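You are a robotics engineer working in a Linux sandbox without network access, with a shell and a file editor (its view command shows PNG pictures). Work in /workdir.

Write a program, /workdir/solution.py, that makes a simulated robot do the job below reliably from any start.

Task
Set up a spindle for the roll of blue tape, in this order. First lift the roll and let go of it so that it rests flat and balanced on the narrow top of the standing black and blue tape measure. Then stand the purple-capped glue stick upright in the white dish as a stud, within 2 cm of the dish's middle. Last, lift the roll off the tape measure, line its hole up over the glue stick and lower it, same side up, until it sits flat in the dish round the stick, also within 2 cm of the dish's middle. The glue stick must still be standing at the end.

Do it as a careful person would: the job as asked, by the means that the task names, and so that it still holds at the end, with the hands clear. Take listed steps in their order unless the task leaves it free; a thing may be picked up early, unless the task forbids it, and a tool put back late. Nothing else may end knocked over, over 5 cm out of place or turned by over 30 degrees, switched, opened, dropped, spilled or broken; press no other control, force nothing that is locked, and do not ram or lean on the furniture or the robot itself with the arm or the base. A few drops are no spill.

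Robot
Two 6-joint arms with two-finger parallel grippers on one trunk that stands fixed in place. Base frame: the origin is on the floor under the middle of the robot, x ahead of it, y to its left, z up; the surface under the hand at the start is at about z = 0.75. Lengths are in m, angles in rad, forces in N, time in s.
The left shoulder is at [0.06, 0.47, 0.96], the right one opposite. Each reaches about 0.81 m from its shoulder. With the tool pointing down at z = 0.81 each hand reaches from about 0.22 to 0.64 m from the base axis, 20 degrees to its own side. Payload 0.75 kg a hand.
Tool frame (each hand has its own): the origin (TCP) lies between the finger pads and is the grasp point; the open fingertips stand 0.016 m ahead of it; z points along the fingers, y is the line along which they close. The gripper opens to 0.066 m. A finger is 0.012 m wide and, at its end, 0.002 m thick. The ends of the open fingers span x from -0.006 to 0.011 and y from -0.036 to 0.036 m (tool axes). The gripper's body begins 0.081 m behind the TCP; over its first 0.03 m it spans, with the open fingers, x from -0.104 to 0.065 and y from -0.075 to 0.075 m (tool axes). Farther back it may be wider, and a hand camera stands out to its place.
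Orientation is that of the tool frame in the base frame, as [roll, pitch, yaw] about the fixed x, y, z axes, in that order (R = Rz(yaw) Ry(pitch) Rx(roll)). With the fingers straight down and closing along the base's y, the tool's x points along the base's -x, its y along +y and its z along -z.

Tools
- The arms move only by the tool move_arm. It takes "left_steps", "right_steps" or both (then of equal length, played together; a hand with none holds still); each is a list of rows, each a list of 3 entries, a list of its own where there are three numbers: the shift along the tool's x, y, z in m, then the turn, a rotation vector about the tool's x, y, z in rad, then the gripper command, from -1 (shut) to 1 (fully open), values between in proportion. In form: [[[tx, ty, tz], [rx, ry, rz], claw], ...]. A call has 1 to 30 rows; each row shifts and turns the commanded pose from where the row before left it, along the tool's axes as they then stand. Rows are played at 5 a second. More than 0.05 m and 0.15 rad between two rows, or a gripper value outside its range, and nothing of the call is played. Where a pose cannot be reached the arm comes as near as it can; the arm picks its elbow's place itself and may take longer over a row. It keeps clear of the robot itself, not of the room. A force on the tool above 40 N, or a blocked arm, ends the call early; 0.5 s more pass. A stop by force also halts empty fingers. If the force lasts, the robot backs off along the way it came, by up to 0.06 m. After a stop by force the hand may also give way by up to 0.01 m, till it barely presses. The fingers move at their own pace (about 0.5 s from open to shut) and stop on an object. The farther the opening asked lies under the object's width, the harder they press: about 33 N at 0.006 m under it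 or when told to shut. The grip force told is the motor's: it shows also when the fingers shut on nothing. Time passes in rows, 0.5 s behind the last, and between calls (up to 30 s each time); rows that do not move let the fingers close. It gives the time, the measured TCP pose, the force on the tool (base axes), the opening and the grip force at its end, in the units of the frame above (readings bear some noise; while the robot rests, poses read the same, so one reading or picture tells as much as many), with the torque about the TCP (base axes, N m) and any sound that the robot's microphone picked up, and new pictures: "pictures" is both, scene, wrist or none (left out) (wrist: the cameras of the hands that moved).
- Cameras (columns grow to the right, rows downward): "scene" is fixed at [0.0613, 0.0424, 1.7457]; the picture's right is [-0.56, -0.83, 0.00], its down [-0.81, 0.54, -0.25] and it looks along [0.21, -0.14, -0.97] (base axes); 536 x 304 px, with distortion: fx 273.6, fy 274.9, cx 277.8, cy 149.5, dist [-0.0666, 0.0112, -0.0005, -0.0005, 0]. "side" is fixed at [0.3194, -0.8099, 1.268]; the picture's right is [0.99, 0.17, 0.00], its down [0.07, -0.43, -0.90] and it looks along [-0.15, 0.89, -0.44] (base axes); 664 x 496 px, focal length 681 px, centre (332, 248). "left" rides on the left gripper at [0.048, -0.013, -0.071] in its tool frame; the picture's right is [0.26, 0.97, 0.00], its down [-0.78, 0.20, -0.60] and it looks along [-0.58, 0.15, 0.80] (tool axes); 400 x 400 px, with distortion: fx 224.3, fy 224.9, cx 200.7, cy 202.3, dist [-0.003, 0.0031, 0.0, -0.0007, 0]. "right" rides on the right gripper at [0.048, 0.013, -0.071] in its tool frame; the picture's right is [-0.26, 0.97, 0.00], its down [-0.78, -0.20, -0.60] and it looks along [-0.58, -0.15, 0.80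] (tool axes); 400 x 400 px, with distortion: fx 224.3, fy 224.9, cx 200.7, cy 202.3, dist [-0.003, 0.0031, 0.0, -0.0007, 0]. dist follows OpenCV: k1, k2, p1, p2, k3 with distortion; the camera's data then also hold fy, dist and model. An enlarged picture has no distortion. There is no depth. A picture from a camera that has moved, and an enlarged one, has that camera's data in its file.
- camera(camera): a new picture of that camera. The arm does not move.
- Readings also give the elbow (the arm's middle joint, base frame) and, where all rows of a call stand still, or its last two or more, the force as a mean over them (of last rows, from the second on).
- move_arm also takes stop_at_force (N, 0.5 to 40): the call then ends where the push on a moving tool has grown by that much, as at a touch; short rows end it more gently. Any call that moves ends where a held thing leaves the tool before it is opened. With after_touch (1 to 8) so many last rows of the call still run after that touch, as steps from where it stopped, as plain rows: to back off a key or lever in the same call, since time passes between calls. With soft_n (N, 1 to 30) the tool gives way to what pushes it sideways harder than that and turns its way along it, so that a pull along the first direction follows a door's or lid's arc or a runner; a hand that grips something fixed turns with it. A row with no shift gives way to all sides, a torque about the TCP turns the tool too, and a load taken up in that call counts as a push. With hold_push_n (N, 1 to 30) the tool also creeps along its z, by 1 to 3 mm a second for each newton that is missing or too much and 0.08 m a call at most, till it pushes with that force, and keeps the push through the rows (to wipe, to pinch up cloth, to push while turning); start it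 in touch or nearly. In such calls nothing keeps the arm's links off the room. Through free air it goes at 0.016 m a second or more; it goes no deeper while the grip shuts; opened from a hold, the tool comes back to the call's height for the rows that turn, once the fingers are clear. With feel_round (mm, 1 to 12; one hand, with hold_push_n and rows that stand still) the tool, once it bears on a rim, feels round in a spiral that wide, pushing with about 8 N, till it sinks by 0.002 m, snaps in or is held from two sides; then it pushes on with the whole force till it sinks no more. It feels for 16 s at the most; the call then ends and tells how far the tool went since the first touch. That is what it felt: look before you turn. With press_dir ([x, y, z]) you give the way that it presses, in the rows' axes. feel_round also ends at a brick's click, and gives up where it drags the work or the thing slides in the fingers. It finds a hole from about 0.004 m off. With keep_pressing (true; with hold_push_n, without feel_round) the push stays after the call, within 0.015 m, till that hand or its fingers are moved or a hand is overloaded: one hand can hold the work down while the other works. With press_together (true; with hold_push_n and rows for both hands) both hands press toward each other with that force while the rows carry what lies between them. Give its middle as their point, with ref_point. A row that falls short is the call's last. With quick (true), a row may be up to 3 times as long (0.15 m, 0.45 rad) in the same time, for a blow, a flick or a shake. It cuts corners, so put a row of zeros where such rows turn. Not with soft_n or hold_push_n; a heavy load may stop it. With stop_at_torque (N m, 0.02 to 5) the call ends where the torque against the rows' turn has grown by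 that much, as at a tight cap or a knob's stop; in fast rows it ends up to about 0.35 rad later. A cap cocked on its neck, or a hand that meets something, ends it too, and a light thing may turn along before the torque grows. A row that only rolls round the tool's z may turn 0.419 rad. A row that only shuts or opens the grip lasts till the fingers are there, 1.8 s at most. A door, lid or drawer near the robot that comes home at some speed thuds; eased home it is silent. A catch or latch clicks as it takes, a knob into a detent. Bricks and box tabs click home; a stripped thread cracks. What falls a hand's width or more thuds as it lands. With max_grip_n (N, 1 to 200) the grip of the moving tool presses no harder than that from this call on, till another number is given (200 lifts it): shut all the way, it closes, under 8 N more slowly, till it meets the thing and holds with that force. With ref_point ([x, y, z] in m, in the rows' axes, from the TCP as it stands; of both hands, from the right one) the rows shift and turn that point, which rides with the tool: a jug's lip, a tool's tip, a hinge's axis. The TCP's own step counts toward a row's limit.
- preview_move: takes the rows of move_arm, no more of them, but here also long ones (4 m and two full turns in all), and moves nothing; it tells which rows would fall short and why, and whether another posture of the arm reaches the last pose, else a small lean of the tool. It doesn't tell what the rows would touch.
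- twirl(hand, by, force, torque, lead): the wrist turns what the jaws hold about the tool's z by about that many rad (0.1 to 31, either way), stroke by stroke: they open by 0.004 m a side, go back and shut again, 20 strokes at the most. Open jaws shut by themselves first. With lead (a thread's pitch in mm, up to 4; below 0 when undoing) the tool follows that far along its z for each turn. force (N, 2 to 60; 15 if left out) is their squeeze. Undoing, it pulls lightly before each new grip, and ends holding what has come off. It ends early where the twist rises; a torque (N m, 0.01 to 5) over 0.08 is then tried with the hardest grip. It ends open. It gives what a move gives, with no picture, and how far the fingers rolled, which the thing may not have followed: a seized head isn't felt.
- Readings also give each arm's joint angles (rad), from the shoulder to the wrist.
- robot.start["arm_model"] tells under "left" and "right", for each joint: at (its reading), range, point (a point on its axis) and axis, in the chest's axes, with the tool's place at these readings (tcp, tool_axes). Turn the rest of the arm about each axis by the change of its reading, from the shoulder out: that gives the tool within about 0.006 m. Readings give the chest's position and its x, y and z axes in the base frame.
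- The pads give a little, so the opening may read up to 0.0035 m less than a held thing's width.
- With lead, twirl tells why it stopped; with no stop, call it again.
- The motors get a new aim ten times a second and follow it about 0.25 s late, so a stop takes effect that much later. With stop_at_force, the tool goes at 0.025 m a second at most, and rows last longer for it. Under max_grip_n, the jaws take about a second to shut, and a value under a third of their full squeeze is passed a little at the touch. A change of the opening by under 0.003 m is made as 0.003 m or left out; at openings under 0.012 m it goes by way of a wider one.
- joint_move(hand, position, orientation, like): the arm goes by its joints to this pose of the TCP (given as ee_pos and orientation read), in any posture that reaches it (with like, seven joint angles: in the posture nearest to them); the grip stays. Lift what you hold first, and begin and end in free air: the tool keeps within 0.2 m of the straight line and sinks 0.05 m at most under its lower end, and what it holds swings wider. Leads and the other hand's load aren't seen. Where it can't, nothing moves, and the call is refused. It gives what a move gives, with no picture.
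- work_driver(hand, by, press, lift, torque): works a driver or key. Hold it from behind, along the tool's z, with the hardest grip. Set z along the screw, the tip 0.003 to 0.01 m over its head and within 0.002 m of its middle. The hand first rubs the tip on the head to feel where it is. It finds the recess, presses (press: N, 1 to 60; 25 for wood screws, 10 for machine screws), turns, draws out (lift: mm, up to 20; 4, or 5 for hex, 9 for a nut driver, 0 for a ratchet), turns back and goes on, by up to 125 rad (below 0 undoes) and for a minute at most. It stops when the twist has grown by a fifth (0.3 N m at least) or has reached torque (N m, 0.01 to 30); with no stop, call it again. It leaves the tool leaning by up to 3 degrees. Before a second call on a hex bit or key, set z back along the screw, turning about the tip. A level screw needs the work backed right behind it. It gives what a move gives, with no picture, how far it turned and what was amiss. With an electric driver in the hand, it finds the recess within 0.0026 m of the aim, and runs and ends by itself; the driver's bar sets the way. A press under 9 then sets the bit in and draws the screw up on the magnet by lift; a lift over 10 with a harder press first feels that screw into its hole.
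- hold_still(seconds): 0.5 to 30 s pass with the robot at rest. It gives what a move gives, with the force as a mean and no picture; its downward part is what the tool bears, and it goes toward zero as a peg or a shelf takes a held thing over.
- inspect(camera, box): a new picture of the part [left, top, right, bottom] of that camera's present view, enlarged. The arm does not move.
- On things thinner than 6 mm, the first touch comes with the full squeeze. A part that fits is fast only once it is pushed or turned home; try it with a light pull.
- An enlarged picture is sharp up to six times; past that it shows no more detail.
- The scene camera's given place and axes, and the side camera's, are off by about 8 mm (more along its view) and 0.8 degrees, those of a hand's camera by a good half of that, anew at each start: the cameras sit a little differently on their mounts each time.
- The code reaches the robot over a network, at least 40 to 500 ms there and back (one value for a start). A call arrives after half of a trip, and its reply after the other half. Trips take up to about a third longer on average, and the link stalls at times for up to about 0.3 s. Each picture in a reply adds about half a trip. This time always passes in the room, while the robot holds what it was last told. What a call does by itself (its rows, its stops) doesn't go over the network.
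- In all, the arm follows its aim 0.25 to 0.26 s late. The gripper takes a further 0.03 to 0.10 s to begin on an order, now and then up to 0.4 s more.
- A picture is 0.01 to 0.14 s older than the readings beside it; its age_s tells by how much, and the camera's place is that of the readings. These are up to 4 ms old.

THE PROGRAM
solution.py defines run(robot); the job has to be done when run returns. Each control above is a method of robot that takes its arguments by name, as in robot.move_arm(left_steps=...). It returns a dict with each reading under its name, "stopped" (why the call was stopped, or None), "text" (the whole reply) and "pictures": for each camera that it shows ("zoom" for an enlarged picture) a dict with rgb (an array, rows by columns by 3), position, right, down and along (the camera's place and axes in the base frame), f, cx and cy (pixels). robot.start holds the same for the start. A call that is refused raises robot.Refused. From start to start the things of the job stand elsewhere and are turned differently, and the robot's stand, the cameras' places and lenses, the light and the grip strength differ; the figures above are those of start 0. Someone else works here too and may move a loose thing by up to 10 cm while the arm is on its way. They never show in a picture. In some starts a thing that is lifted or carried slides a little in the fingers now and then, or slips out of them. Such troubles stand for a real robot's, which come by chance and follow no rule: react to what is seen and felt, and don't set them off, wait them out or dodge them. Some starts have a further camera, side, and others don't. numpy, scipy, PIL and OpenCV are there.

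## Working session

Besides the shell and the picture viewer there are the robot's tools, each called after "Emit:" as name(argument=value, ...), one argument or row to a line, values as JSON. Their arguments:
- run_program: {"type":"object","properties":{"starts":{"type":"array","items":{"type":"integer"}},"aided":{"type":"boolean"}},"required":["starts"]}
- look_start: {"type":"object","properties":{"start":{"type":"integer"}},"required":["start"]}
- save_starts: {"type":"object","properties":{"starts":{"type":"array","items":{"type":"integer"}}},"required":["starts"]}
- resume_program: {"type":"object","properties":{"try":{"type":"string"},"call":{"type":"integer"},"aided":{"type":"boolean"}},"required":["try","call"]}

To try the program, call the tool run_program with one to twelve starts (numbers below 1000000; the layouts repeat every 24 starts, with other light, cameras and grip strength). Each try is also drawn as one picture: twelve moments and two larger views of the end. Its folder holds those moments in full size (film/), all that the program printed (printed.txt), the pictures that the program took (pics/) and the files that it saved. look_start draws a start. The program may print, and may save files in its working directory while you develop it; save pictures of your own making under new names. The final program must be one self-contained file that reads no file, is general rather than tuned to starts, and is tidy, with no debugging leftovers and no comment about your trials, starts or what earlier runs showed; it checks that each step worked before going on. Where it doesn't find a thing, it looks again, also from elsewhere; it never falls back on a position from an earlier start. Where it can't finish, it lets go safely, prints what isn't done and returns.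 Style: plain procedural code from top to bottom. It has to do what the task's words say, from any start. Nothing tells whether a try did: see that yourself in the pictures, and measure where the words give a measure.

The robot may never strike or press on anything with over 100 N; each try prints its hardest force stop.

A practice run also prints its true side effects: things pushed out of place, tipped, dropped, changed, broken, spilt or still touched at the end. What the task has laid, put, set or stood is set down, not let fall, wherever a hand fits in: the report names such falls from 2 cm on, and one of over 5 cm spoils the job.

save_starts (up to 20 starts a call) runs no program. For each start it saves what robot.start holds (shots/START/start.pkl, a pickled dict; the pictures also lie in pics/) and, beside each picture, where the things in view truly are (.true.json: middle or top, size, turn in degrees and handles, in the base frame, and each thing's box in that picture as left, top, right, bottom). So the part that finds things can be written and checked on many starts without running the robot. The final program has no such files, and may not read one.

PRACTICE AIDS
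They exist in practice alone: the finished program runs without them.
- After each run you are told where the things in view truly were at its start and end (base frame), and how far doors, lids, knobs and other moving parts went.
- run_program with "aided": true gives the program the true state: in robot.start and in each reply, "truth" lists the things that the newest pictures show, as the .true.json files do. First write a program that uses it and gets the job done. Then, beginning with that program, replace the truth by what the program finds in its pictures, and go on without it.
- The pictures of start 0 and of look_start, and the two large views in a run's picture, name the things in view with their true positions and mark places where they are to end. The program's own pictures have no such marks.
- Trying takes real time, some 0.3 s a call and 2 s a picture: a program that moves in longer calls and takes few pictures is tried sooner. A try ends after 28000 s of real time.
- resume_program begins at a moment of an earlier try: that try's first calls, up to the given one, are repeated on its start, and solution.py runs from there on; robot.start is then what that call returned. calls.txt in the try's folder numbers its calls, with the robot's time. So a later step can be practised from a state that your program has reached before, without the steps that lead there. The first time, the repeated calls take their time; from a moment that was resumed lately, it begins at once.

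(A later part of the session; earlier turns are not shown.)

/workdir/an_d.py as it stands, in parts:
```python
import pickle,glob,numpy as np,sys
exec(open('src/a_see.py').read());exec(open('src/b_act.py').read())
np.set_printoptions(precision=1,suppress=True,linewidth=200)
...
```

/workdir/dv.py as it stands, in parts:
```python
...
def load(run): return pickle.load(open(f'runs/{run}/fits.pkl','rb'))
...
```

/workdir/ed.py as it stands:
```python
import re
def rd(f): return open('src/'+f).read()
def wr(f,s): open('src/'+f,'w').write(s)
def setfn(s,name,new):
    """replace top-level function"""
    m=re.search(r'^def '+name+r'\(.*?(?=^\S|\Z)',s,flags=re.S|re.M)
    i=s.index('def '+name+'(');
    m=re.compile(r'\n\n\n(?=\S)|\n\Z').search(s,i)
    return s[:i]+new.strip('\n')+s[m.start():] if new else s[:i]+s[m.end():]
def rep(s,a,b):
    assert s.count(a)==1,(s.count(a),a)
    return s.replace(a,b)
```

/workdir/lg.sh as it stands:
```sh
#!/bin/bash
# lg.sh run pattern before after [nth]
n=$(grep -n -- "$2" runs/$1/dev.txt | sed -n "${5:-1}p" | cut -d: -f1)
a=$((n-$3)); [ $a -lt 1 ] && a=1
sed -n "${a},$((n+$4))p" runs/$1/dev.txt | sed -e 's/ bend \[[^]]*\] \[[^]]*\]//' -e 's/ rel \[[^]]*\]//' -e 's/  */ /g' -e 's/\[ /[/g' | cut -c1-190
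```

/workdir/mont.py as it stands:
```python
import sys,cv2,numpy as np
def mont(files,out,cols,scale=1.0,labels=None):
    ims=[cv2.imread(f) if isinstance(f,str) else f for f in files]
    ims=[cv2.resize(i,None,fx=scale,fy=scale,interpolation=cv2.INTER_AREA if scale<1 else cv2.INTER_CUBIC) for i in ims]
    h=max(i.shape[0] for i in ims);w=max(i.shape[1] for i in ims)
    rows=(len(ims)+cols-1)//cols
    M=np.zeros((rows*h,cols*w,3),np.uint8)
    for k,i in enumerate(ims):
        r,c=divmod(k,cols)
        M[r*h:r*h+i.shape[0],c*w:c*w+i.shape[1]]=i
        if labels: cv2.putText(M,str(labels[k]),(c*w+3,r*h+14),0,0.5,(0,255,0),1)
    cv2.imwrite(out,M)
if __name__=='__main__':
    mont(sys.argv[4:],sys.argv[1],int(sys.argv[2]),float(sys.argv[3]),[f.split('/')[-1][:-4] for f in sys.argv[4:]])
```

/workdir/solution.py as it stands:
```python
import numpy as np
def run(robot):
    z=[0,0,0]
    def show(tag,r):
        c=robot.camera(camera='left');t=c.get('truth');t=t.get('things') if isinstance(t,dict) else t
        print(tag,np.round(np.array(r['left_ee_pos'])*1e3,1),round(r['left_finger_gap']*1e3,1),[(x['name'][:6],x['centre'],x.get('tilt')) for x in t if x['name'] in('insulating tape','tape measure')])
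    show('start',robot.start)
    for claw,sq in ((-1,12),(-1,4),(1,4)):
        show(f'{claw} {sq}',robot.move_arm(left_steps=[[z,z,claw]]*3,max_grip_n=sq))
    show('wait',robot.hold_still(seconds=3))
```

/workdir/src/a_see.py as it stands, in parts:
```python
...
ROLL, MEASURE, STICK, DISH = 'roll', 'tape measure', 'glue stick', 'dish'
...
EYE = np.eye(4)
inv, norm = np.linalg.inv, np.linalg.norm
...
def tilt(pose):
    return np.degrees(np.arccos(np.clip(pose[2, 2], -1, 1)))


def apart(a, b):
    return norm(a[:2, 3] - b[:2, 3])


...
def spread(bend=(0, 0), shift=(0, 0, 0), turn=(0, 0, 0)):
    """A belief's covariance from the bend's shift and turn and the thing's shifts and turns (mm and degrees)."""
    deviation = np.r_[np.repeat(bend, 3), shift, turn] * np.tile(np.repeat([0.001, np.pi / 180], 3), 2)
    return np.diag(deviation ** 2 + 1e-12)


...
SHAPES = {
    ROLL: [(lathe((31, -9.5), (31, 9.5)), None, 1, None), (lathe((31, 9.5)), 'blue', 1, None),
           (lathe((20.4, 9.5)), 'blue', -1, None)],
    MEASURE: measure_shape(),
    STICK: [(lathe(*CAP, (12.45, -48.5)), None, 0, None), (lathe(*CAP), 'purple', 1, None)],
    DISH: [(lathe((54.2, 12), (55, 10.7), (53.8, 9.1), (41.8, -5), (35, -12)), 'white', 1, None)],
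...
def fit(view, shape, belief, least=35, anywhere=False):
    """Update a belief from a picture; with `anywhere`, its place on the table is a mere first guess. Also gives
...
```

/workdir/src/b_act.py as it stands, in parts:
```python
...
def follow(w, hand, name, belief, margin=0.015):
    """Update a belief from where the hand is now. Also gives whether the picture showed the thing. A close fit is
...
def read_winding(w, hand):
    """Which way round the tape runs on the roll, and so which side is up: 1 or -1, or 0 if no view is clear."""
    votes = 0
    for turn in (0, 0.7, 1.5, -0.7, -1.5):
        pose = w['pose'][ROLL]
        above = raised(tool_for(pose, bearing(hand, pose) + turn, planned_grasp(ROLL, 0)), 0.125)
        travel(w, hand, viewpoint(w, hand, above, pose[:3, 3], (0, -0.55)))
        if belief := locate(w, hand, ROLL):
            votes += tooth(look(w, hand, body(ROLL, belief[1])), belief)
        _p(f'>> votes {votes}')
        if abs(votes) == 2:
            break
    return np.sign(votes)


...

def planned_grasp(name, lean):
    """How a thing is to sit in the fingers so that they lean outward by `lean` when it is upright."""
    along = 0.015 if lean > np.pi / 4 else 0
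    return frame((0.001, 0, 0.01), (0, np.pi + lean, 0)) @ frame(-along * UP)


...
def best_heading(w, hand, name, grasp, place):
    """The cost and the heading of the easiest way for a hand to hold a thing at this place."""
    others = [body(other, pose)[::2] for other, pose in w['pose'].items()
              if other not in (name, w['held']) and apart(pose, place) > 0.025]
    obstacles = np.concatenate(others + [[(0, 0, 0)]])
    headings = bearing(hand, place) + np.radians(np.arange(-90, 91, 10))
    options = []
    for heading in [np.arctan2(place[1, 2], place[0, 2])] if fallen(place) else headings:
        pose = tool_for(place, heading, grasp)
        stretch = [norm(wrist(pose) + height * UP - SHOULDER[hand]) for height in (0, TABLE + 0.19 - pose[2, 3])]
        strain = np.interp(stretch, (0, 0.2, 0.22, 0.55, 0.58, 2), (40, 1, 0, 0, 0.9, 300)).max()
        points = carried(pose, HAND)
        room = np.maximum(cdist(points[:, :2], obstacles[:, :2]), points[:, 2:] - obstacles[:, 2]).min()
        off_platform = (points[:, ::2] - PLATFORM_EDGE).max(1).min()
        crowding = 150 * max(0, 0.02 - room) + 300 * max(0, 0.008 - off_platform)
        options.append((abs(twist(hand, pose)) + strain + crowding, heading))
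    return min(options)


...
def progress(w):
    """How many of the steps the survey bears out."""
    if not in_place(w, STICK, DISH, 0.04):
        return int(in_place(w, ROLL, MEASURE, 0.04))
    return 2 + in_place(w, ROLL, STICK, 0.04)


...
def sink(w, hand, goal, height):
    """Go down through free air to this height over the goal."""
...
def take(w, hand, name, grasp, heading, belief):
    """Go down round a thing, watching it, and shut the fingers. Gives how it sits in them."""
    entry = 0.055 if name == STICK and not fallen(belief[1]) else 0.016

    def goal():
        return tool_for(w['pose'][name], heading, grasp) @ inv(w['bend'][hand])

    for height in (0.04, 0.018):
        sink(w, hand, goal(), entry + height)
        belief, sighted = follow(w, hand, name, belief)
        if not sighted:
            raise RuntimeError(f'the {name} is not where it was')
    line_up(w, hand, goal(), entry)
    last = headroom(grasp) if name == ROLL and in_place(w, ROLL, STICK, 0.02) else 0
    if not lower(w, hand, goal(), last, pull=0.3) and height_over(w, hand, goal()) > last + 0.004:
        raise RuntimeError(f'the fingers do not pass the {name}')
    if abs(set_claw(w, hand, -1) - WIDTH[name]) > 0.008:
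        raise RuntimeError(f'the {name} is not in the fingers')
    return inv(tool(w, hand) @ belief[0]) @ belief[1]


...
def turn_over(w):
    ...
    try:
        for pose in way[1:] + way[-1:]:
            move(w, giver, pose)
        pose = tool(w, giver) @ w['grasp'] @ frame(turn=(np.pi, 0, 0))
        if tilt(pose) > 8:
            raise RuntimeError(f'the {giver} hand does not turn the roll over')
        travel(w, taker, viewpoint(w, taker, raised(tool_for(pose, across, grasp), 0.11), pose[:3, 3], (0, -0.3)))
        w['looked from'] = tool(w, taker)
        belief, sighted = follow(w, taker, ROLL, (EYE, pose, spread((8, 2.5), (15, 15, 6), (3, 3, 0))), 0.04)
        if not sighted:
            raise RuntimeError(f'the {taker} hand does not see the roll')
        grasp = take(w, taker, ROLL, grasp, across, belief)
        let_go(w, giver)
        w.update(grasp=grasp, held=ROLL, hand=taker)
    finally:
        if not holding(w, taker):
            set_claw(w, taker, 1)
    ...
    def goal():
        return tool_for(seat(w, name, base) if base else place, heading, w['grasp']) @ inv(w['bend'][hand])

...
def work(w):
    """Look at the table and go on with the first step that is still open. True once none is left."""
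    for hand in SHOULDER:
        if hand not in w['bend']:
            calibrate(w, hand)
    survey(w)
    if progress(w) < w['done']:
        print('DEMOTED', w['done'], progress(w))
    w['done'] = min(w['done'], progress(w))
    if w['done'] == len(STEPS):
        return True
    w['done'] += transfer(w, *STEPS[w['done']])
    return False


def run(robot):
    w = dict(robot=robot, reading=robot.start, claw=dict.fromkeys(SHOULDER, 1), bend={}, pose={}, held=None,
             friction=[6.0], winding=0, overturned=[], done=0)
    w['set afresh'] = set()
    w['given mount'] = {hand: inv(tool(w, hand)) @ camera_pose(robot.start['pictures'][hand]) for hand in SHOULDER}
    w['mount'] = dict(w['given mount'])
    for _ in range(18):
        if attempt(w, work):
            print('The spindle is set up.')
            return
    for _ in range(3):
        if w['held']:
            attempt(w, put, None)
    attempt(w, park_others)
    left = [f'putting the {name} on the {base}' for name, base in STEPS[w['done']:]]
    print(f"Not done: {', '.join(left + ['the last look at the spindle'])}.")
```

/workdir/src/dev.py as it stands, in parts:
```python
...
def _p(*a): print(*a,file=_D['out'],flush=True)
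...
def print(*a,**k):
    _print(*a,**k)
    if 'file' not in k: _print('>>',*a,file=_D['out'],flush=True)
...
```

Emit:
resume_program(
  try="036_start83",
  call=105,
  aided=true,
)

```text
start 83: the program ran to its end; ended at 151 s after 9 calls; force stops 0; side effects: none; picture: runs/039_start83/film.png
truly, at the start (base frame, m): insulating tape middle [0.334, 0.011, 0.759], turned -31.0 degrees; tape measure middle [0.371, 0.112, 0.783], turned -166.0 degrees; glue stick middle [0.453, -0.335, 0.798], turned 66.0 degrees; trinket dish middle [0.359, -0.229, 0.762], turned 121.0 degrees; scale hook middle [0.581, -0.033, 0.757], turned to -0.1 degrees (shut -100.0, open 100.0); spool of fishing line middle [0.415, -0.595, 0.76], turned -90.0 degrees; battery lid middle [0.65, -0.035, 0.778], turned to -0.0 degrees (shut 0.0, open 120.0); scale power button middle [0.698, -0.018, 0.78], slid to -0.0 (shut 0.0, open 0.002); scale zero button middle [0.698, -0.035, 0.78], slid to -0.0 (shut 0.0, open 0.002); scale unit button middle [0.698, -0.053, 0.78], slid to -0.0 (shut 0.0, open 0.002); fish scale middle [0.705, -0.035, 0.764], turned -91.0 degrees; shad lure middle [0.684, 0.181, 0.757], turned -99.0 degrees
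truly, at the end (base frame, m): insulating tape middle [0.368, 0.118, 0.825], turned -36.0 degrees; tape measure middle [0.371, 0.112, 0.783], turned -166.0 degrees; glue stick middle [0.453, -0.335, 0.798], turned 66.0 degrees; trinket dish middle [0.359, -0.229, 0.762], turned 121.0 degrees; scale hook middle [0.581, -0.033, 0.757], turned to -0.1 degrees (shut -100.0, open 100.0); spool of fishing line middle [0.415, -0.595, 0.76], turned -90.0 degrees; battery lid middle [0.65, -0.035, 0.778], turned to -0.0 degrees (shut 0.0, open 120.0); shad lure middle [0.684, 0.181, 0.757], turned -99.0 degrees; scale power button middle [0.698, -0.018, 0.78], slid to -0.0 (shut 0.0, open 0.002); scale zero button middle [0.698, -0.035, 0.78], slid to -0.0 (shut 0.0, open 0.002); small link pack middle [0.717, 0.115, 0.754], turned -77.0 degrees; scale unit button middle [0.698, -0.053, 0.78], slid to -0.0 (shut 0.0, open 0.002); fish scale middle [0.705, -0.035, 0.764], turned -91.0 degrees; link pack lid middle [0.753, 0.121, 0.76], turned to -0.0 degrees (shut 0.0, open 170.0); perch lure middle [0.771, 0.266, 0.757], turned -81.0 degrees
truly, parts that move: scale hook turns from -100 (shut) to 100 (open) degrees: -0.1 at the start, -0.1 to -0.1 on the way, -0.1 at the end; battery lid turns from 0 (shut) to 120 (open) degrees: -0 at the start, -0 to -0 on the way, -0 at the end; scale power button slides from 0 (shut) to 2 (open) mm: -0 at the start, -0 to -0 on the way, -0 at the end; scale zero button slides from 0 (shut) to 2 (open) mm: -0 at the start, -0 to -0 on the way, -0 at the end; scale unit button slides from 0 (shut) to 2 (open) mm: -0 at the start, -0 to -0 on the way, -0 at the end; link pack lid turns from 0 (shut) to 170 (open) degrees: -0 at the start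, -0 to -0 on the way, -0 at the end
start [368.3 104.9 836.8] 58.9 [('insula', [0.368, 0.113, 0.827], 1), ('tape m', [0.371, 0.112, 0.783], 1)]
-1 12 [368.4 105.5 836. ] 59.3 [('insula', [0.368, 0.113, 0.827], 1), ('tape m', [0.371, 0.112, 0.783], 0)]
-1 4 [368.3 105.5 835.6] 59.7 [('insula', [0.368, 0.114, 0.826], 2), ('tape m', [0.371, 0.112, 0.783], 0)]
1 4 [368.  105.7 835. ] 66.1 [('insula', [0.368, 0.118, 0.825], 6), ('tape m', [0.371, 0.112, 0.783], 1)]
wait [367.9 106.1 834.4] 66.1 [('insula', [0.368, 0.118, 0.825], 6), ('tape m', [0.371, 0.112, 0.783], 1)]
```

```bash
cd /workdir && python3 - <<'E'
exec(open('ed.py').read())
s=rd('b_act.py')
s=rep(s,"and apart(pose, place) > 0.025]","and apart(pose, place) > 0.04]")
s=rep(s,"""    for height in (0.04, 0.018):
        sink(w, hand, goal(), entry + height)
        belief, sighted = follow(w, hand, name, belief)
        if not sighted:
            raise RuntimeError(f'the {name} is not where it was')
""","""    for height in (0.04, 0.018, 0.012):
        aim = goal()
        sink(w, hand, aim, entry + height)
        belief, sighted = follow(w, hand, name, belief)
        if not sighted:
            raise RuntimeError(f'the {name} is not where it was')
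        if height < 0.04 and apart(aim, goal()) < 0.002:
            break
""")
wr('b_act.py',s)
E
./lg.sh 036_start78 "does not line up" 14 0 | cut -c1-170; echo; ./lg.sh 037_start80 "does not line up" 14 0 | cut -c1-170; echo; ./lg.sh 037_start83 "does not see" 8 0 | cut -c1-170
```

```text
c178 t185 sink r at [448.9 15. 864.1] err [0.9 0.8 -0.1] rot [0.1 0.2 0.2] gap 23.3 F [6.5 1.1 6. ]
 fit56 c179 check_grasp glue stick q=0.87 pose [-0.2 -0.3 9.9] tilt 157.7 d [0.1 0.1 0.1] T[179] [451. 12. 857.] tilt 2 yaw -180.0
 fit57 c180 follow dish q=0.92 pose [453.8 16.3 760.7] tilt 0.2 d [-0.9 1.8 -0.5] T[180] [450. 13. 762.] tilt 0 yaw -82.0
c181 t187 sink r at [449.2 13.9 849.8] err [-0.5 -2.2 -0.2] rot [0.1 -0. -0. ] gap 23.3 F [4.3 0. 5.5]
 fit58 c182 check_grasp glue stick q=0.86 pose [0.3 -0.3 9.9] tilt 155.9 d [0.5 0. 0. ] T[182] [451. 10. 842.] tilt 2 yaw 180.0
 fit59 c183 follow dish q=0.80 pose [453.6 16.4 760.7] tilt 0.2 d [-0.2 0.1 -0.2] T[183] [450. 13. 762.] tilt 0 yaw -82.0
c184 t189 sink r at [448.9 16. 837.8] err [0.5 -1. 0.4] rot [-0. 0. -0.3] gap 23.3 F [5.7 0.1 4.3]
 fit60 c185 check_grasp glue stick q=0.86 pose [-0. -0.3 9.9] tilt 157.2 d [-0.4 0. -0. ] T[185] [451. 12. 830.] tilt 0 yaw 179.0
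 fit61 c186 follow dish q=0.82 pose [452.5 16.3 760.7] tilt 0.2 d [0.7 0.9 -0.8] T[186] [450. 13. 762.] tilt 0 yaw -82.0
c187 t191 sink r at [445. 15.2 825.5] err [-1.3 0.6 -2.3] rot [0.1 -0.2 -0.2] gap 23.3 F [-2.1 -0.3 4.2]
 fit62 c188 check_grasp glue stick q=0.94 pose [-0.2 -0.2 9.9] tilt 157.8 d [-0.2 0. -0. ] T[188] [447. 11. 818.] tilt 1 yaw 179.0
 fit63 c189 follow dish q=0.88 pose [452.7 16.4 760.7] tilt 0.2 d [-0.2 -0.3 -0.2] T[189] [450. 13. 762.] tilt 0 yaw -82.0
c190 t192 line_up short -2.2 r at [444.3 14.8 821.8] err [-2. 1.4 7.8] rot [-0.2 -0.4 -0.2] gap 23.3 F [-15.3 -0.3 2.8]
c191 t193 line_up short -1.0 r at [445.1 15.7 819.3] err [-0.8 1.3 5.3] rot [-0.2 -0.5 -0.1] gap 23.3 F [-13. 0.4 3.5]
>> Setback: the hand does not line up.

c437 t375 sink l at [404.1 107.7 836.2] err [-0.1 -1. 0.7] rot [-0.1 0.3 0.2] gap 65.5 F [4.3 -1.9 6.5]
c438 t376 sink l at [404.8 108.3 827.7] err [-0. -0. -0.2] rot [0. -0.3 -0.2] gap 65.5 F [4.3 -0.3 5. ]
 fit142 c439 follow roll q=0.92 pose [402. 112.2 759.5] tilt 0.0 d [2.2 1.9 -1.2] T[439] [397. 108. 759.] tilt 180 yaw 110.0
c440 t377 sink l at [400.2 107.1 807.8] err [0.9 -0. 0.1] rot [-0.2 0.3 0.2] gap 65.5 F [5.6 -1. 4.4]
 fit143 c441 follow roll q=0.93 pose [401.9 112.1 759.5] tilt 0.1 d [0.3 -0.2 -0.1] T[441] [397. 108. 759.] tilt 180 yaw 110.0
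c442 t378 line_up short -1.4 l at [398.9 108.4 804.9] err [-1.1 0.3 32.9] rot [-0.3 0.5 0.1] gap 65.5 F [5. -0.6 5.7]
c443 t379 line_up short -0.4 l at [399.2 108.6 803. ] err [-1. 0.7 31. ] rot [-0.2 0.4 0.3] gap 65.5 F [0.6 -0. 4.2]
c444 t380 line_up short 0.2 l at [399.1 108.4 801.7] err [-0.9 0.4 29.7] rot [-0.1 0.3 0.3] gap 65.5 F [-4.2 1.1 5.7]
c445 t380 line_up short -3.0 l at [397.9 109.1 797.2] err [-2.3 0.1 25.2] rot [0. 0.7 0.3] gap 65.5 F [-15.9 3.7 5.6]
c446 t381 line_up short 1.2 l at [400.4 105.7 796.9] err [1.9 -0.4 24.9] rot [0. -0.5 0.2] gap 65.5 F [-2.5 0.8 4. ]
c447 t382 line_up short 1.3 l at [400.3 105.6 796.7] err [1.9 -0.6 24.7] rot [0.1 -0.6 0.2] gap 65.5 F [-3.2 1.2 3.9]
c448 t383 line_up short 0.1 l at [400. 105.9 795.3] err [1.5 -0.6 23.3] rot [0.1 -0.4 0.3] gap 65.5 F [-0.8 0.3 3.8]
c449 t384 line_up short -0.6 l at [398.4 108.2 793.2] err [-1.3 -0.2 21.2] rot [0.1 0.1 0.1] gap 65.5 F [5.3 -0.7 4.5]
c450 t384 line_up short -0.4 l at [398.1 108.4 791.3] err [-1.6 -0.3 19.3] rot [0.1 0.3 0.1] gap 65.5 F [-10.6 1.8 4.9]
>> Setback: the hand does not line up.

 fit45 c160 follow roll q=0.26 pose [341.7 -78.7 1119.8] tilt 1.6 d [-33.4 -11.4 17.6] T[160] [357. -68. 1120.] tilt 5 yaw -26.0
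 fit46 c160 follow roll q=0.27 pose [339.9 -81. 1120. ] tilt 1.6 d [-33.2 -11.7 17.5] T[160] [357. -68. 1120.] tilt 5 yaw -26.0
c162 t230 turn_over r at [256.9 -165.6 1289.7] err [-0.1 0.8 0.5] rot [-0. -0. 0.1] gap 66.1 F [-14.6 -1.9 -23.6]
c163 t234 travel r at [302.4 -496. 1034.6] err [1.9 4.3 4.6] rot [0.7 -0.5 0.5] gap 66.1 F [0.5 0.3 8.5]
c164 t237 turn_over l at [389.6 4.4 1092.8] err [6.7 -5.3 -19.9] rot [1. 2.5 -0. ] gap 60.8 F [24.6 -7.6 -8.3]
c165 t239 turn_over l at [423. 60. 1036.8] err [0.1 -0.1 0.4] rot [-0.1 -0.4 0.3] gap 60.8 F [25.9 -10.3 -4.1]
c166 t242 turn_over l at [394.8 21.3 955.2] err [-1. 0.3 -1.1] rot [-0.1 0.3 -0.3] gap 60.8 F [28. -9.9 -1.6]
c167 t245 turn_over l at [322. -79.7 944.2] err [-3.4 0.8 -4.5] rot [0.1 1. 0.1] gap 60.8 F [4.1 -0.4 -6.4]
>> Setback: the right hand does not see the roll.
```

```bash
cd /workdir/runs/037_start83 && grep -n "fit4[5-6] \|fit7[0-9] .*follow" dev.txt | sed -e 's/  */ /g' | cut -c1-220; k=$(grep "follow roll" dev.txt | grep " 11[0-9][0-9]\.[0-9 ]*\] tilt" | sed -e 's/ *fit\([0-9]*\).*/\1/' | tr '\n' ' '); echo $k; python3 ../../mont.py ../../v/a.png 3 0.7 $(for i in $k; do printf 'd%03d.jpg ' $i; done)
```

```text
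155: fit45 c160 follow roll q=0.26 pose [ 341.7 -78.7 1119.8] tilt 1.6 rel [-67.4 -19.9 163.1] d [-33.4 -11.4 17.6] bend [ 5.4 2.2 -6.5] [-0.5 1.7 -0. ] T[160] [ 357. -68. 1120.] tilt 5 yaw -26.0
156: fit46 c160 follow roll q=0.27 pose [ 339.9 -81. 1120. ] tilt 1.6 rel [-67.3 -20.1 163. ] d [-33.2 -11.7 17.5] bend [ 6.6 3. -8.1] [-0.3 2.1 -0.3] T[160] [ 357. -68. 1120.] tilt 5 yaw -26.0
248: fit75 c245 follow roll q=0.39 pose [299.4 -17.4 759.5] tilt 0.1 rel [27.7 -2.5 60.8] d [ 4.9 -2.2 -0.5] bend [ 4.2 12.2 -1.4] [ 3.5 0.6 -3.3] T[245] [298. -19. 759.] tilt 180 yaw -104.0
249: fit76 c245 follow roll q=0.99 pose [295.3 -21.5 759.5] tilt 0.1 rel [28.2 -2.5 64.2] d [ 5.4 -2.1 3. ] bend [ 2.9 8.3 -4.7] [ 2.9 -2.3 -3.8] T[245] [298. -19. 759.] tilt 180 yaw -104.0
251: fit77 c247 follow roll q=1.00 pose [295.1 -22.3 759.5] tilt 0.1 rel [10.6 2. 45.2] d [-0.6 0.4 -0. ] bend [ 2.8 7.7 -4.4] [ 2.9 -2.5 -3.7] T[247] [298. -19. 759.] tilt 180 yaw -104.0
45 46 80 81 82
```

View /workdir/v/a.png

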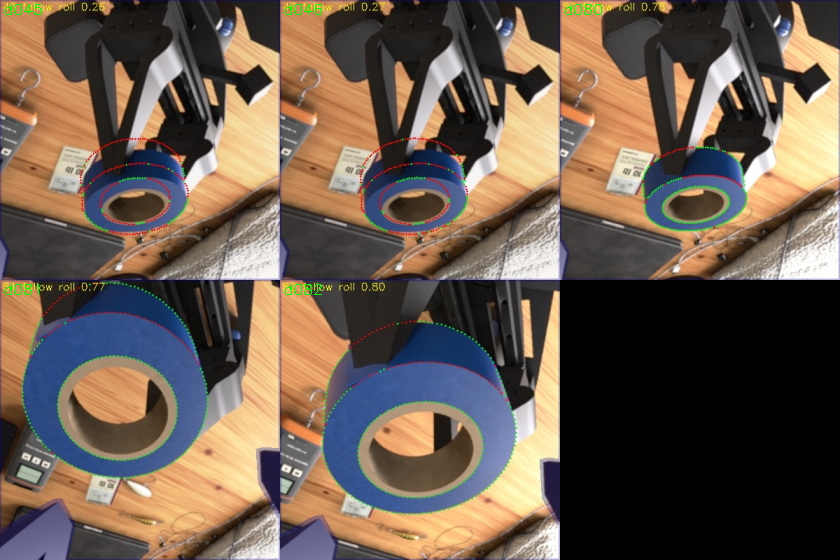

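```bash
cd /workdir && cat > t_hand.py <<'E'
import pickle,glob,numpy as np
exec(open('src/a_see.py').read());exec(open('src/b_act.py').read())
np.set_printoptions(precision=1,suppress=True,linewidth=200)
for f in sorted(glob.glob('runs/03[3457]*/fits.pkl')):
    for l in pickle.load(open(f,'rb')):
        if l['who']=='follow' and l['prior'][1][2,3]>1.0 and np.allclose(l['prior'][0],EYE) and l['prior'][2][0,0]<(.0088)**2:
            v=dict(l['view'],rgb=l['view']['rgb'].astype(np.float32));o=[]
            for t in (3,6,8):
                b,q=fit(v,SHAPES[ROLL],(EYE,l['prior'][1],spread((8,2.5),(15,15,6),(t,t,0))),18)
                o.append(f"{t}: q {q:.2f} tilt {tilt(b[1]):.1f} rel {(inv(v['base']@b[0])@b[1])[:3,3]*1e3}")
            print(f.split('/')[1],l['k'],' | '.join(o))
E
python3 t_hand.py
```

```text
033_start1 21 3: q 0.80 tilt 3.4 rel [-0.  -4.6 84.3] | 6: q 0.81 tilt 4.8 rel [-0.  -4.6 84.3] | 8: q 0.80 tilt 5.2 rel [ 0.  -4.6 84.2]
033_start20 48 3: q 0.82 tilt 5.3 rel [ 13.  -10.2  84.8] | 6: q 0.86 tilt 7.8 rel [ 13.  -10.2  84.6] | 8: q 0.86 tilt 8.3 rel [ 13.1 -10.2  84.6]
033_start3 21 3: q 0.79 tilt 1.5 rel [20.3  2.5 80.4] | 6: q 0.80 tilt 2.5 rel [20.4  2.5 80.3] | 8: q 0.79 tilt 2.8 rel [20.4  2.5 80.2]
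033_start5 21 3: q 0.85 tilt 1.1 rel [44.4 -3.9 81.4] | 6: q 0.86 tilt 1.4 rel [44.5 -3.9 81.4] | 8: q 0.86 tilt 1.4 rel [44.4 -3.9 81.4]
033_start8 22 3: q 0.78 tilt 1.1 rel [28.9 -1.9 89.9] | 6: q 0.78 tilt 1.8 rel [28.9 -1.9 89.9] | 8: q 0.78 tilt 2.0 rel [28.9 -1.9 89.9]
034_start1 21 3: q 0.81 tilt 3.9 rel [-41.    8.3 102.4] | 6: q 0.79 tilt 5.5 rel [-41.    8.4 102.5] | 8: q 0.81 tilt 6.0 rel [-40.9   8.3 102.3]
035_start1 36 3: q 0.79 tilt 3.2 rel [-56.4   9.1 144.1] | 6: q 0.79 tilt 4.8 rel [-56.3   9.  144. ] | 8: q 0.79 tilt 5.1 rel [-56.3   9.  143.9]
035_start17 21 3: q 0.81 tilt 1.5 rel [-17.9 -15.2 145.6] | 6: q 0.81 tilt 2.1 rel [-17.9 -15.2 145.6] | 8: q 0.81 tilt 2.2 rel [-17.9 -15.2 145.6]
035_start20 51 3: q 0.84 tilt 2.3 rel [-53.1 -21.2 158.6] | 6: q 0.84 tilt 3.3 rel [-53.  -21.2 158.5] | 8: q 0.84 tilt 3.5 rel [-53.  -21.2 158.5]
035_start22 20 3: q 0.83 tilt 3.8 rel [-36.5   2.4 141.5] | 6: q 0.83 tilt 5.1 rel [-36.6   2.4 141.6] | 8: q 0.82 tilt 5.4 rel [-36.6   2.4 141.7]
037_start76 124 3: q 0.81 tilt 0.4 rel [-56.6 -14.5 152.5] | 6: q 0.81 tilt 0.9 rel [-56.6 -14.5 152.5] | 8: q 0.80 tilt 1.0 rel [-56.6 -14.5 152.5]
037_start77 111 3: q 0.85 tilt 1.4 rel [-26.4  -7.7 143.6] | 6: q 0.84 tilt 1.8 rel [-26.4  -7.7 143.7] | 8: q 0.84 tilt 1.9 rel [-26.4  -7.7 143.7]
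037_start79 52 3: q 0.81 tilt 2.9 rel [-45.8  24.2 149.3] | 6: q 0.82 tilt 4.3 rel [-45.8  24.2 149.2] | 8: q 0.81 tilt 4.6 rel [-45.8  24.2 149.2]
037_start80 164 3: q 0.81 tilt 1.4 rel [-43.8  -8.8 157.5] | 6: q 0.79 tilt 2.1 rel [-43.7  -8.8 157.5] | 8: q 0.79 tilt 2.2 rel [-43.7  -8.8 157.5]
037_start83 45 3: q 0.27 tilt 1.6 rel [-67.5 -19.9 163.2] | 6: q 0.28 tilt 3.1 rel [-68.4 -20.1 164.5] | 8: q 0.29 tilt 3.5 rel [-68.7 -20.2 165. ]
037_start83 80 3: q 0.79 tilt 4.0 rel [-71.1 -20.  168.7] | 6: q 0.77 tilt 5.6 rel [-70.8 -19.9 168.2] | 8: q 0.77 tilt 6.0 rel [-70.8 -19.9 168.2]
```

```bash
cd /workdir && sed -i 's/for t in (3,6,8):/for t in ((20,20,10),(20,20,15),(25,25,12)):/; s/(15,15,6),(t,t,0)/t,(4,4,0)/; s/ tilt {tilt(b\[1\]):.1f}//' t_hand.py && python3 t_hand.py | sed -e 's/  */ /g'
```

```text
033_start1 21 (20, 20, 10): q 0.80 rel [-0. -4.6 84.3] | (20, 20, 15): q 0.81 rel [-0. -4.6 84.3] | (25, 25, 12): q 0.81 rel [-0. -4.6 84.3]
033_start20 48 (20, 20, 10): q 0.83 rel [ 13. -10.2 84.7] | (20, 20, 15): q 0.83 rel [ 13. -10.2 84.8] | (25, 25, 12): q 0.84 rel [ 13. -10.2 84.7]
033_start3 21 (20, 20, 10): q 0.81 rel [20.4 2.5 80.2] | (20, 20, 15): q 0.79 rel [20.4 2.5 80.3] | (25, 25, 12): q 0.80 rel [20.4 2.5 80.2]
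033_start5 21 (20, 20, 10): q 0.86 rel [44.5 -3.9 81.4] | (20, 20, 15): q 0.85 rel [44.5 -3.9 81.3] | (25, 25, 12): q 0.85 rel [44.5 -3.9 81.3]
033_start8 22 (20, 20, 10): q 0.78 rel [28.9 -1.9 89.9] | (20, 20, 15): q 0.78 rel [28.9 -1.9 89.9] | (25, 25, 12): q 0.77 rel [28.9 -1.9 90. ]
034_start1 21 (20, 20, 10): q 0.81 rel [-41. 8.3 102.3] | (20, 20, 15): q 0.81 rel [-40.9 8.3 102.3] | (25, 25, 12): q 0.81 rel [-41. 8.3 102.4]
035_start1 36 (20, 20, 10): q 0.78 rel [-56.3 9.1 144. ] | (20, 20, 15): q 0.79 rel [-56.3 9. 144. ] | (25, 25, 12): q 0.79 rel [-56.4 9.1 144.1]
035_start17 21 (20, 20, 10): q 0.81 rel [-17.9 -15.3 145.6] | (20, 20, 15): q 0.80 rel [-17.9 -15.2 145.6] | (25, 25, 12): q 0.80 rel [-17.9 -15.3 145.6]
035_start20 51 (20, 20, 10): q 0.84 rel [-53.1 -21.2 158.6] | (20, 20, 15): q 0.84 rel [-53.1 -21.2 158.5] | (25, 25, 12): q 0.86 rel [-53.1 -21.2 158.7]
035_start22 20 (20, 20, 10): q 0.82 rel [-36.5 2.4 141.6] | (20, 20, 15): q 0.82 rel [-36.5 2.4 141.6] | (25, 25, 12): q 0.82 rel [-36.5 2.4 141.6]
037_start76 124 (20, 20, 10): q 0.79 rel [-56.6 -14.5 152.5] | (20, 20, 15): q 0.81 rel [-56.6 -14.5 152.5] | (25, 25, 12): q 0.80 rel [-56.6 -14.5 152.5]
037_start77 111 (20, 20, 10): q 0.84 rel [-26.4 -7.7 143.6] | (20, 20, 15): q 0.85 rel [-26.4 -7.7 143.7] | (25, 25, 12): q 0.84 rel [-26.4 -7.7 143.6]
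037_start79 52 (20, 20, 10): q 0.81 rel [-45.8 24.2 149.3] | (20, 20, 15): q 0.79 rel [-45.9 24.2 149.3] | (25, 25, 12): q 0.80 rel [-45.8 24.2 149.3]
037_start80 164 (20, 20, 10): q 0.81 rel [-43.8 -8.8 157.5] | (20, 20, 15): q 0.81 rel [-43.8 -8.8 157.5] | (25, 25, 12): q 0.79 rel [-43.8 -8.8 157.5]
037_start83 45 (20, 20, 10): q 0.29 rel [-68.6 -20.1 165. ] | (20, 20, 15): q 0.77 rel [-72.3 -20.8 167.3] | (25, 25, 12): q 0.79 rel [-72.4 -20.9 167.5]
037_start83 80 (20, 20, 10): q 0.72 rel [-71. -19.9 168.5] | (20, 20, 15): q 0.77 rel [-71.2 -20. 168.9] | (25, 25, 12): q 0.79 rel [-71.1 -20. 168.8]
```

```bash
cd /workdir && python3 - <<'E'
exec(open('ed.py').read())
s=rd('b_act.py')
s=rep(s,"(15, 15, 6), (3, 3, 0))","(20, 20, 15), (4, 4, 0))")
s=rep(s,"""    if progress(w) < w['done']:
        print('DEMOTED', w['done'], progress(w))
""","")
s=rep(s,"'the last look at the spindle'","'the final check'")
s=rep(s,"""def run(robot):
""",'''def run(robot):
    """Work till a last look finds all steps done. `w` holds all that is known of the robot and the things."""
''')
wr('b_act.py',s)
E
cat > mk.sh <<'E'
#!/bin/bash
cd /workdir; if [ "$1" = final ]; then cat src/a_see.py src/b_act.py | grep -v '^ *_p(f' > solution.py; else cat src/a_see.py src/b_act.py src/dev.py > solution.py; fi
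python3 -c "import ast;ast.parse(open('solution.py').read())"
E
./mk.sh final; cp src/a_see.py src/a_see.v5; cp src/b_act.py src/b_act.v5
grep -n "_p(\|print(\|open(\|truth\|import" solution.py; awk 'length>120{print FNR}' solution.py; wc -l solution.py
python3 - <<'E'
import ast,builtins,re
src=open('/workdir/solution.py').read();t=ast.parse(src)
top={n.name for n in t.body if isinstance(n,ast.FunctionDef)}|{x.id for n in t.body if isinstance(n,ast.Assign) for tt in n.targets for x in ast.walk(tt) if isinstance(x,ast.Name)}
for n in sorted(top):
    if len(re.findall(r'\b'+n+r'\b',src))<2: print('unused',n)
known=top|set(dir(builtins))|{'cv2','np','gaussian_filter1d','cdist','Rotation'}
for f in t.body:
    if isinstance(f,ast.FunctionDef):
        st={x.id for x in ast.walk(f) if isinstance(x,ast.Name) and isinstance(x.ctx,ast.Store)}|{a.arg for x in ast.walk(f) if isinstance(x,ast.arguments) for a in x.args+([x.vararg] if x.vararg else [])}|{x.name for x in ast.walk(f) if isinstance(x,(ast.FunctionDef,ast.ExceptHandler))}
        ld={x.id for x in ast.walk(f) if isinstance(x,ast.Name) and isinstance(x.ctx,ast.Load)}
        if ld-st-known: print(f.name,'undefined',ld-st-known)
        if st-ld-{f.name,'_'}: print(f.name,'unused local',st-ld-{f.name,'_'})
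        if (st-{f.name})&top: print(f.name,'shadows',(st-{f.name})&top)
E
```

```text
7:import cv2
8:import numpy as np
9:from scipy.ndimage import gaussian_filter1d
10:from scipy.spatial.distance import cdist
11:from scipy.spatial.transform import Rotation
966:        print(f'Setback: {trouble}.')
994:            print('The spindle is set up.')
1001:    print(f"Not done: {', '.join(left + ['the final check'])}.")
1001 solution.py
unused run
lathe undefined {'corners'}
planned_grasp unused local {'name'}
```

```bash
cd /workdir && python3 - <<'E'
exec(open('ed.py').read())
s=rd('b_act.py')
s=rep(s,'''def planned_grasp(name, lean):
    """How a thing is to sit in the fingers so that they lean outward by `lean` when it is upright."""
''','''def planned_grasp(lean):
    """How a thing is to sit in the fingers so that they lean outward by `lean` when it is upright. A steep lean is
    for a fallen stick, which is taken nearer to its cap."""
''')
s=s.replace("planned_grasp(ROLL, ","planned_grasp(").replace("planned_grasp(name, ","planned_grasp(")
wr('b_act.py',s)
E
./mk.sh final; grep -n "planned_grasp" solution.py; python3 - <<'E'
exec(open('/workdir/solution.py').read())
np.set_printoptions(precision=3,suppress=True)
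g=planned_grasp(np.radians(65));print('TCP in the stick frame',inv(g)[:3,3])
E
```

```text
632:        above = raised(tool_for(pose, bearing(hand, pose) + turn, planned_grasp(0)), 0.125)
671:def planned_grasp(lean):
713:            grasp = planned_grasp(lean)
855:    heading, across, grasp = side * np.radians(35), -side * np.radians(55), planned_grasp(np.radians(25))
TCP in the stick frame [-0.009  0.     0.02 ]
```

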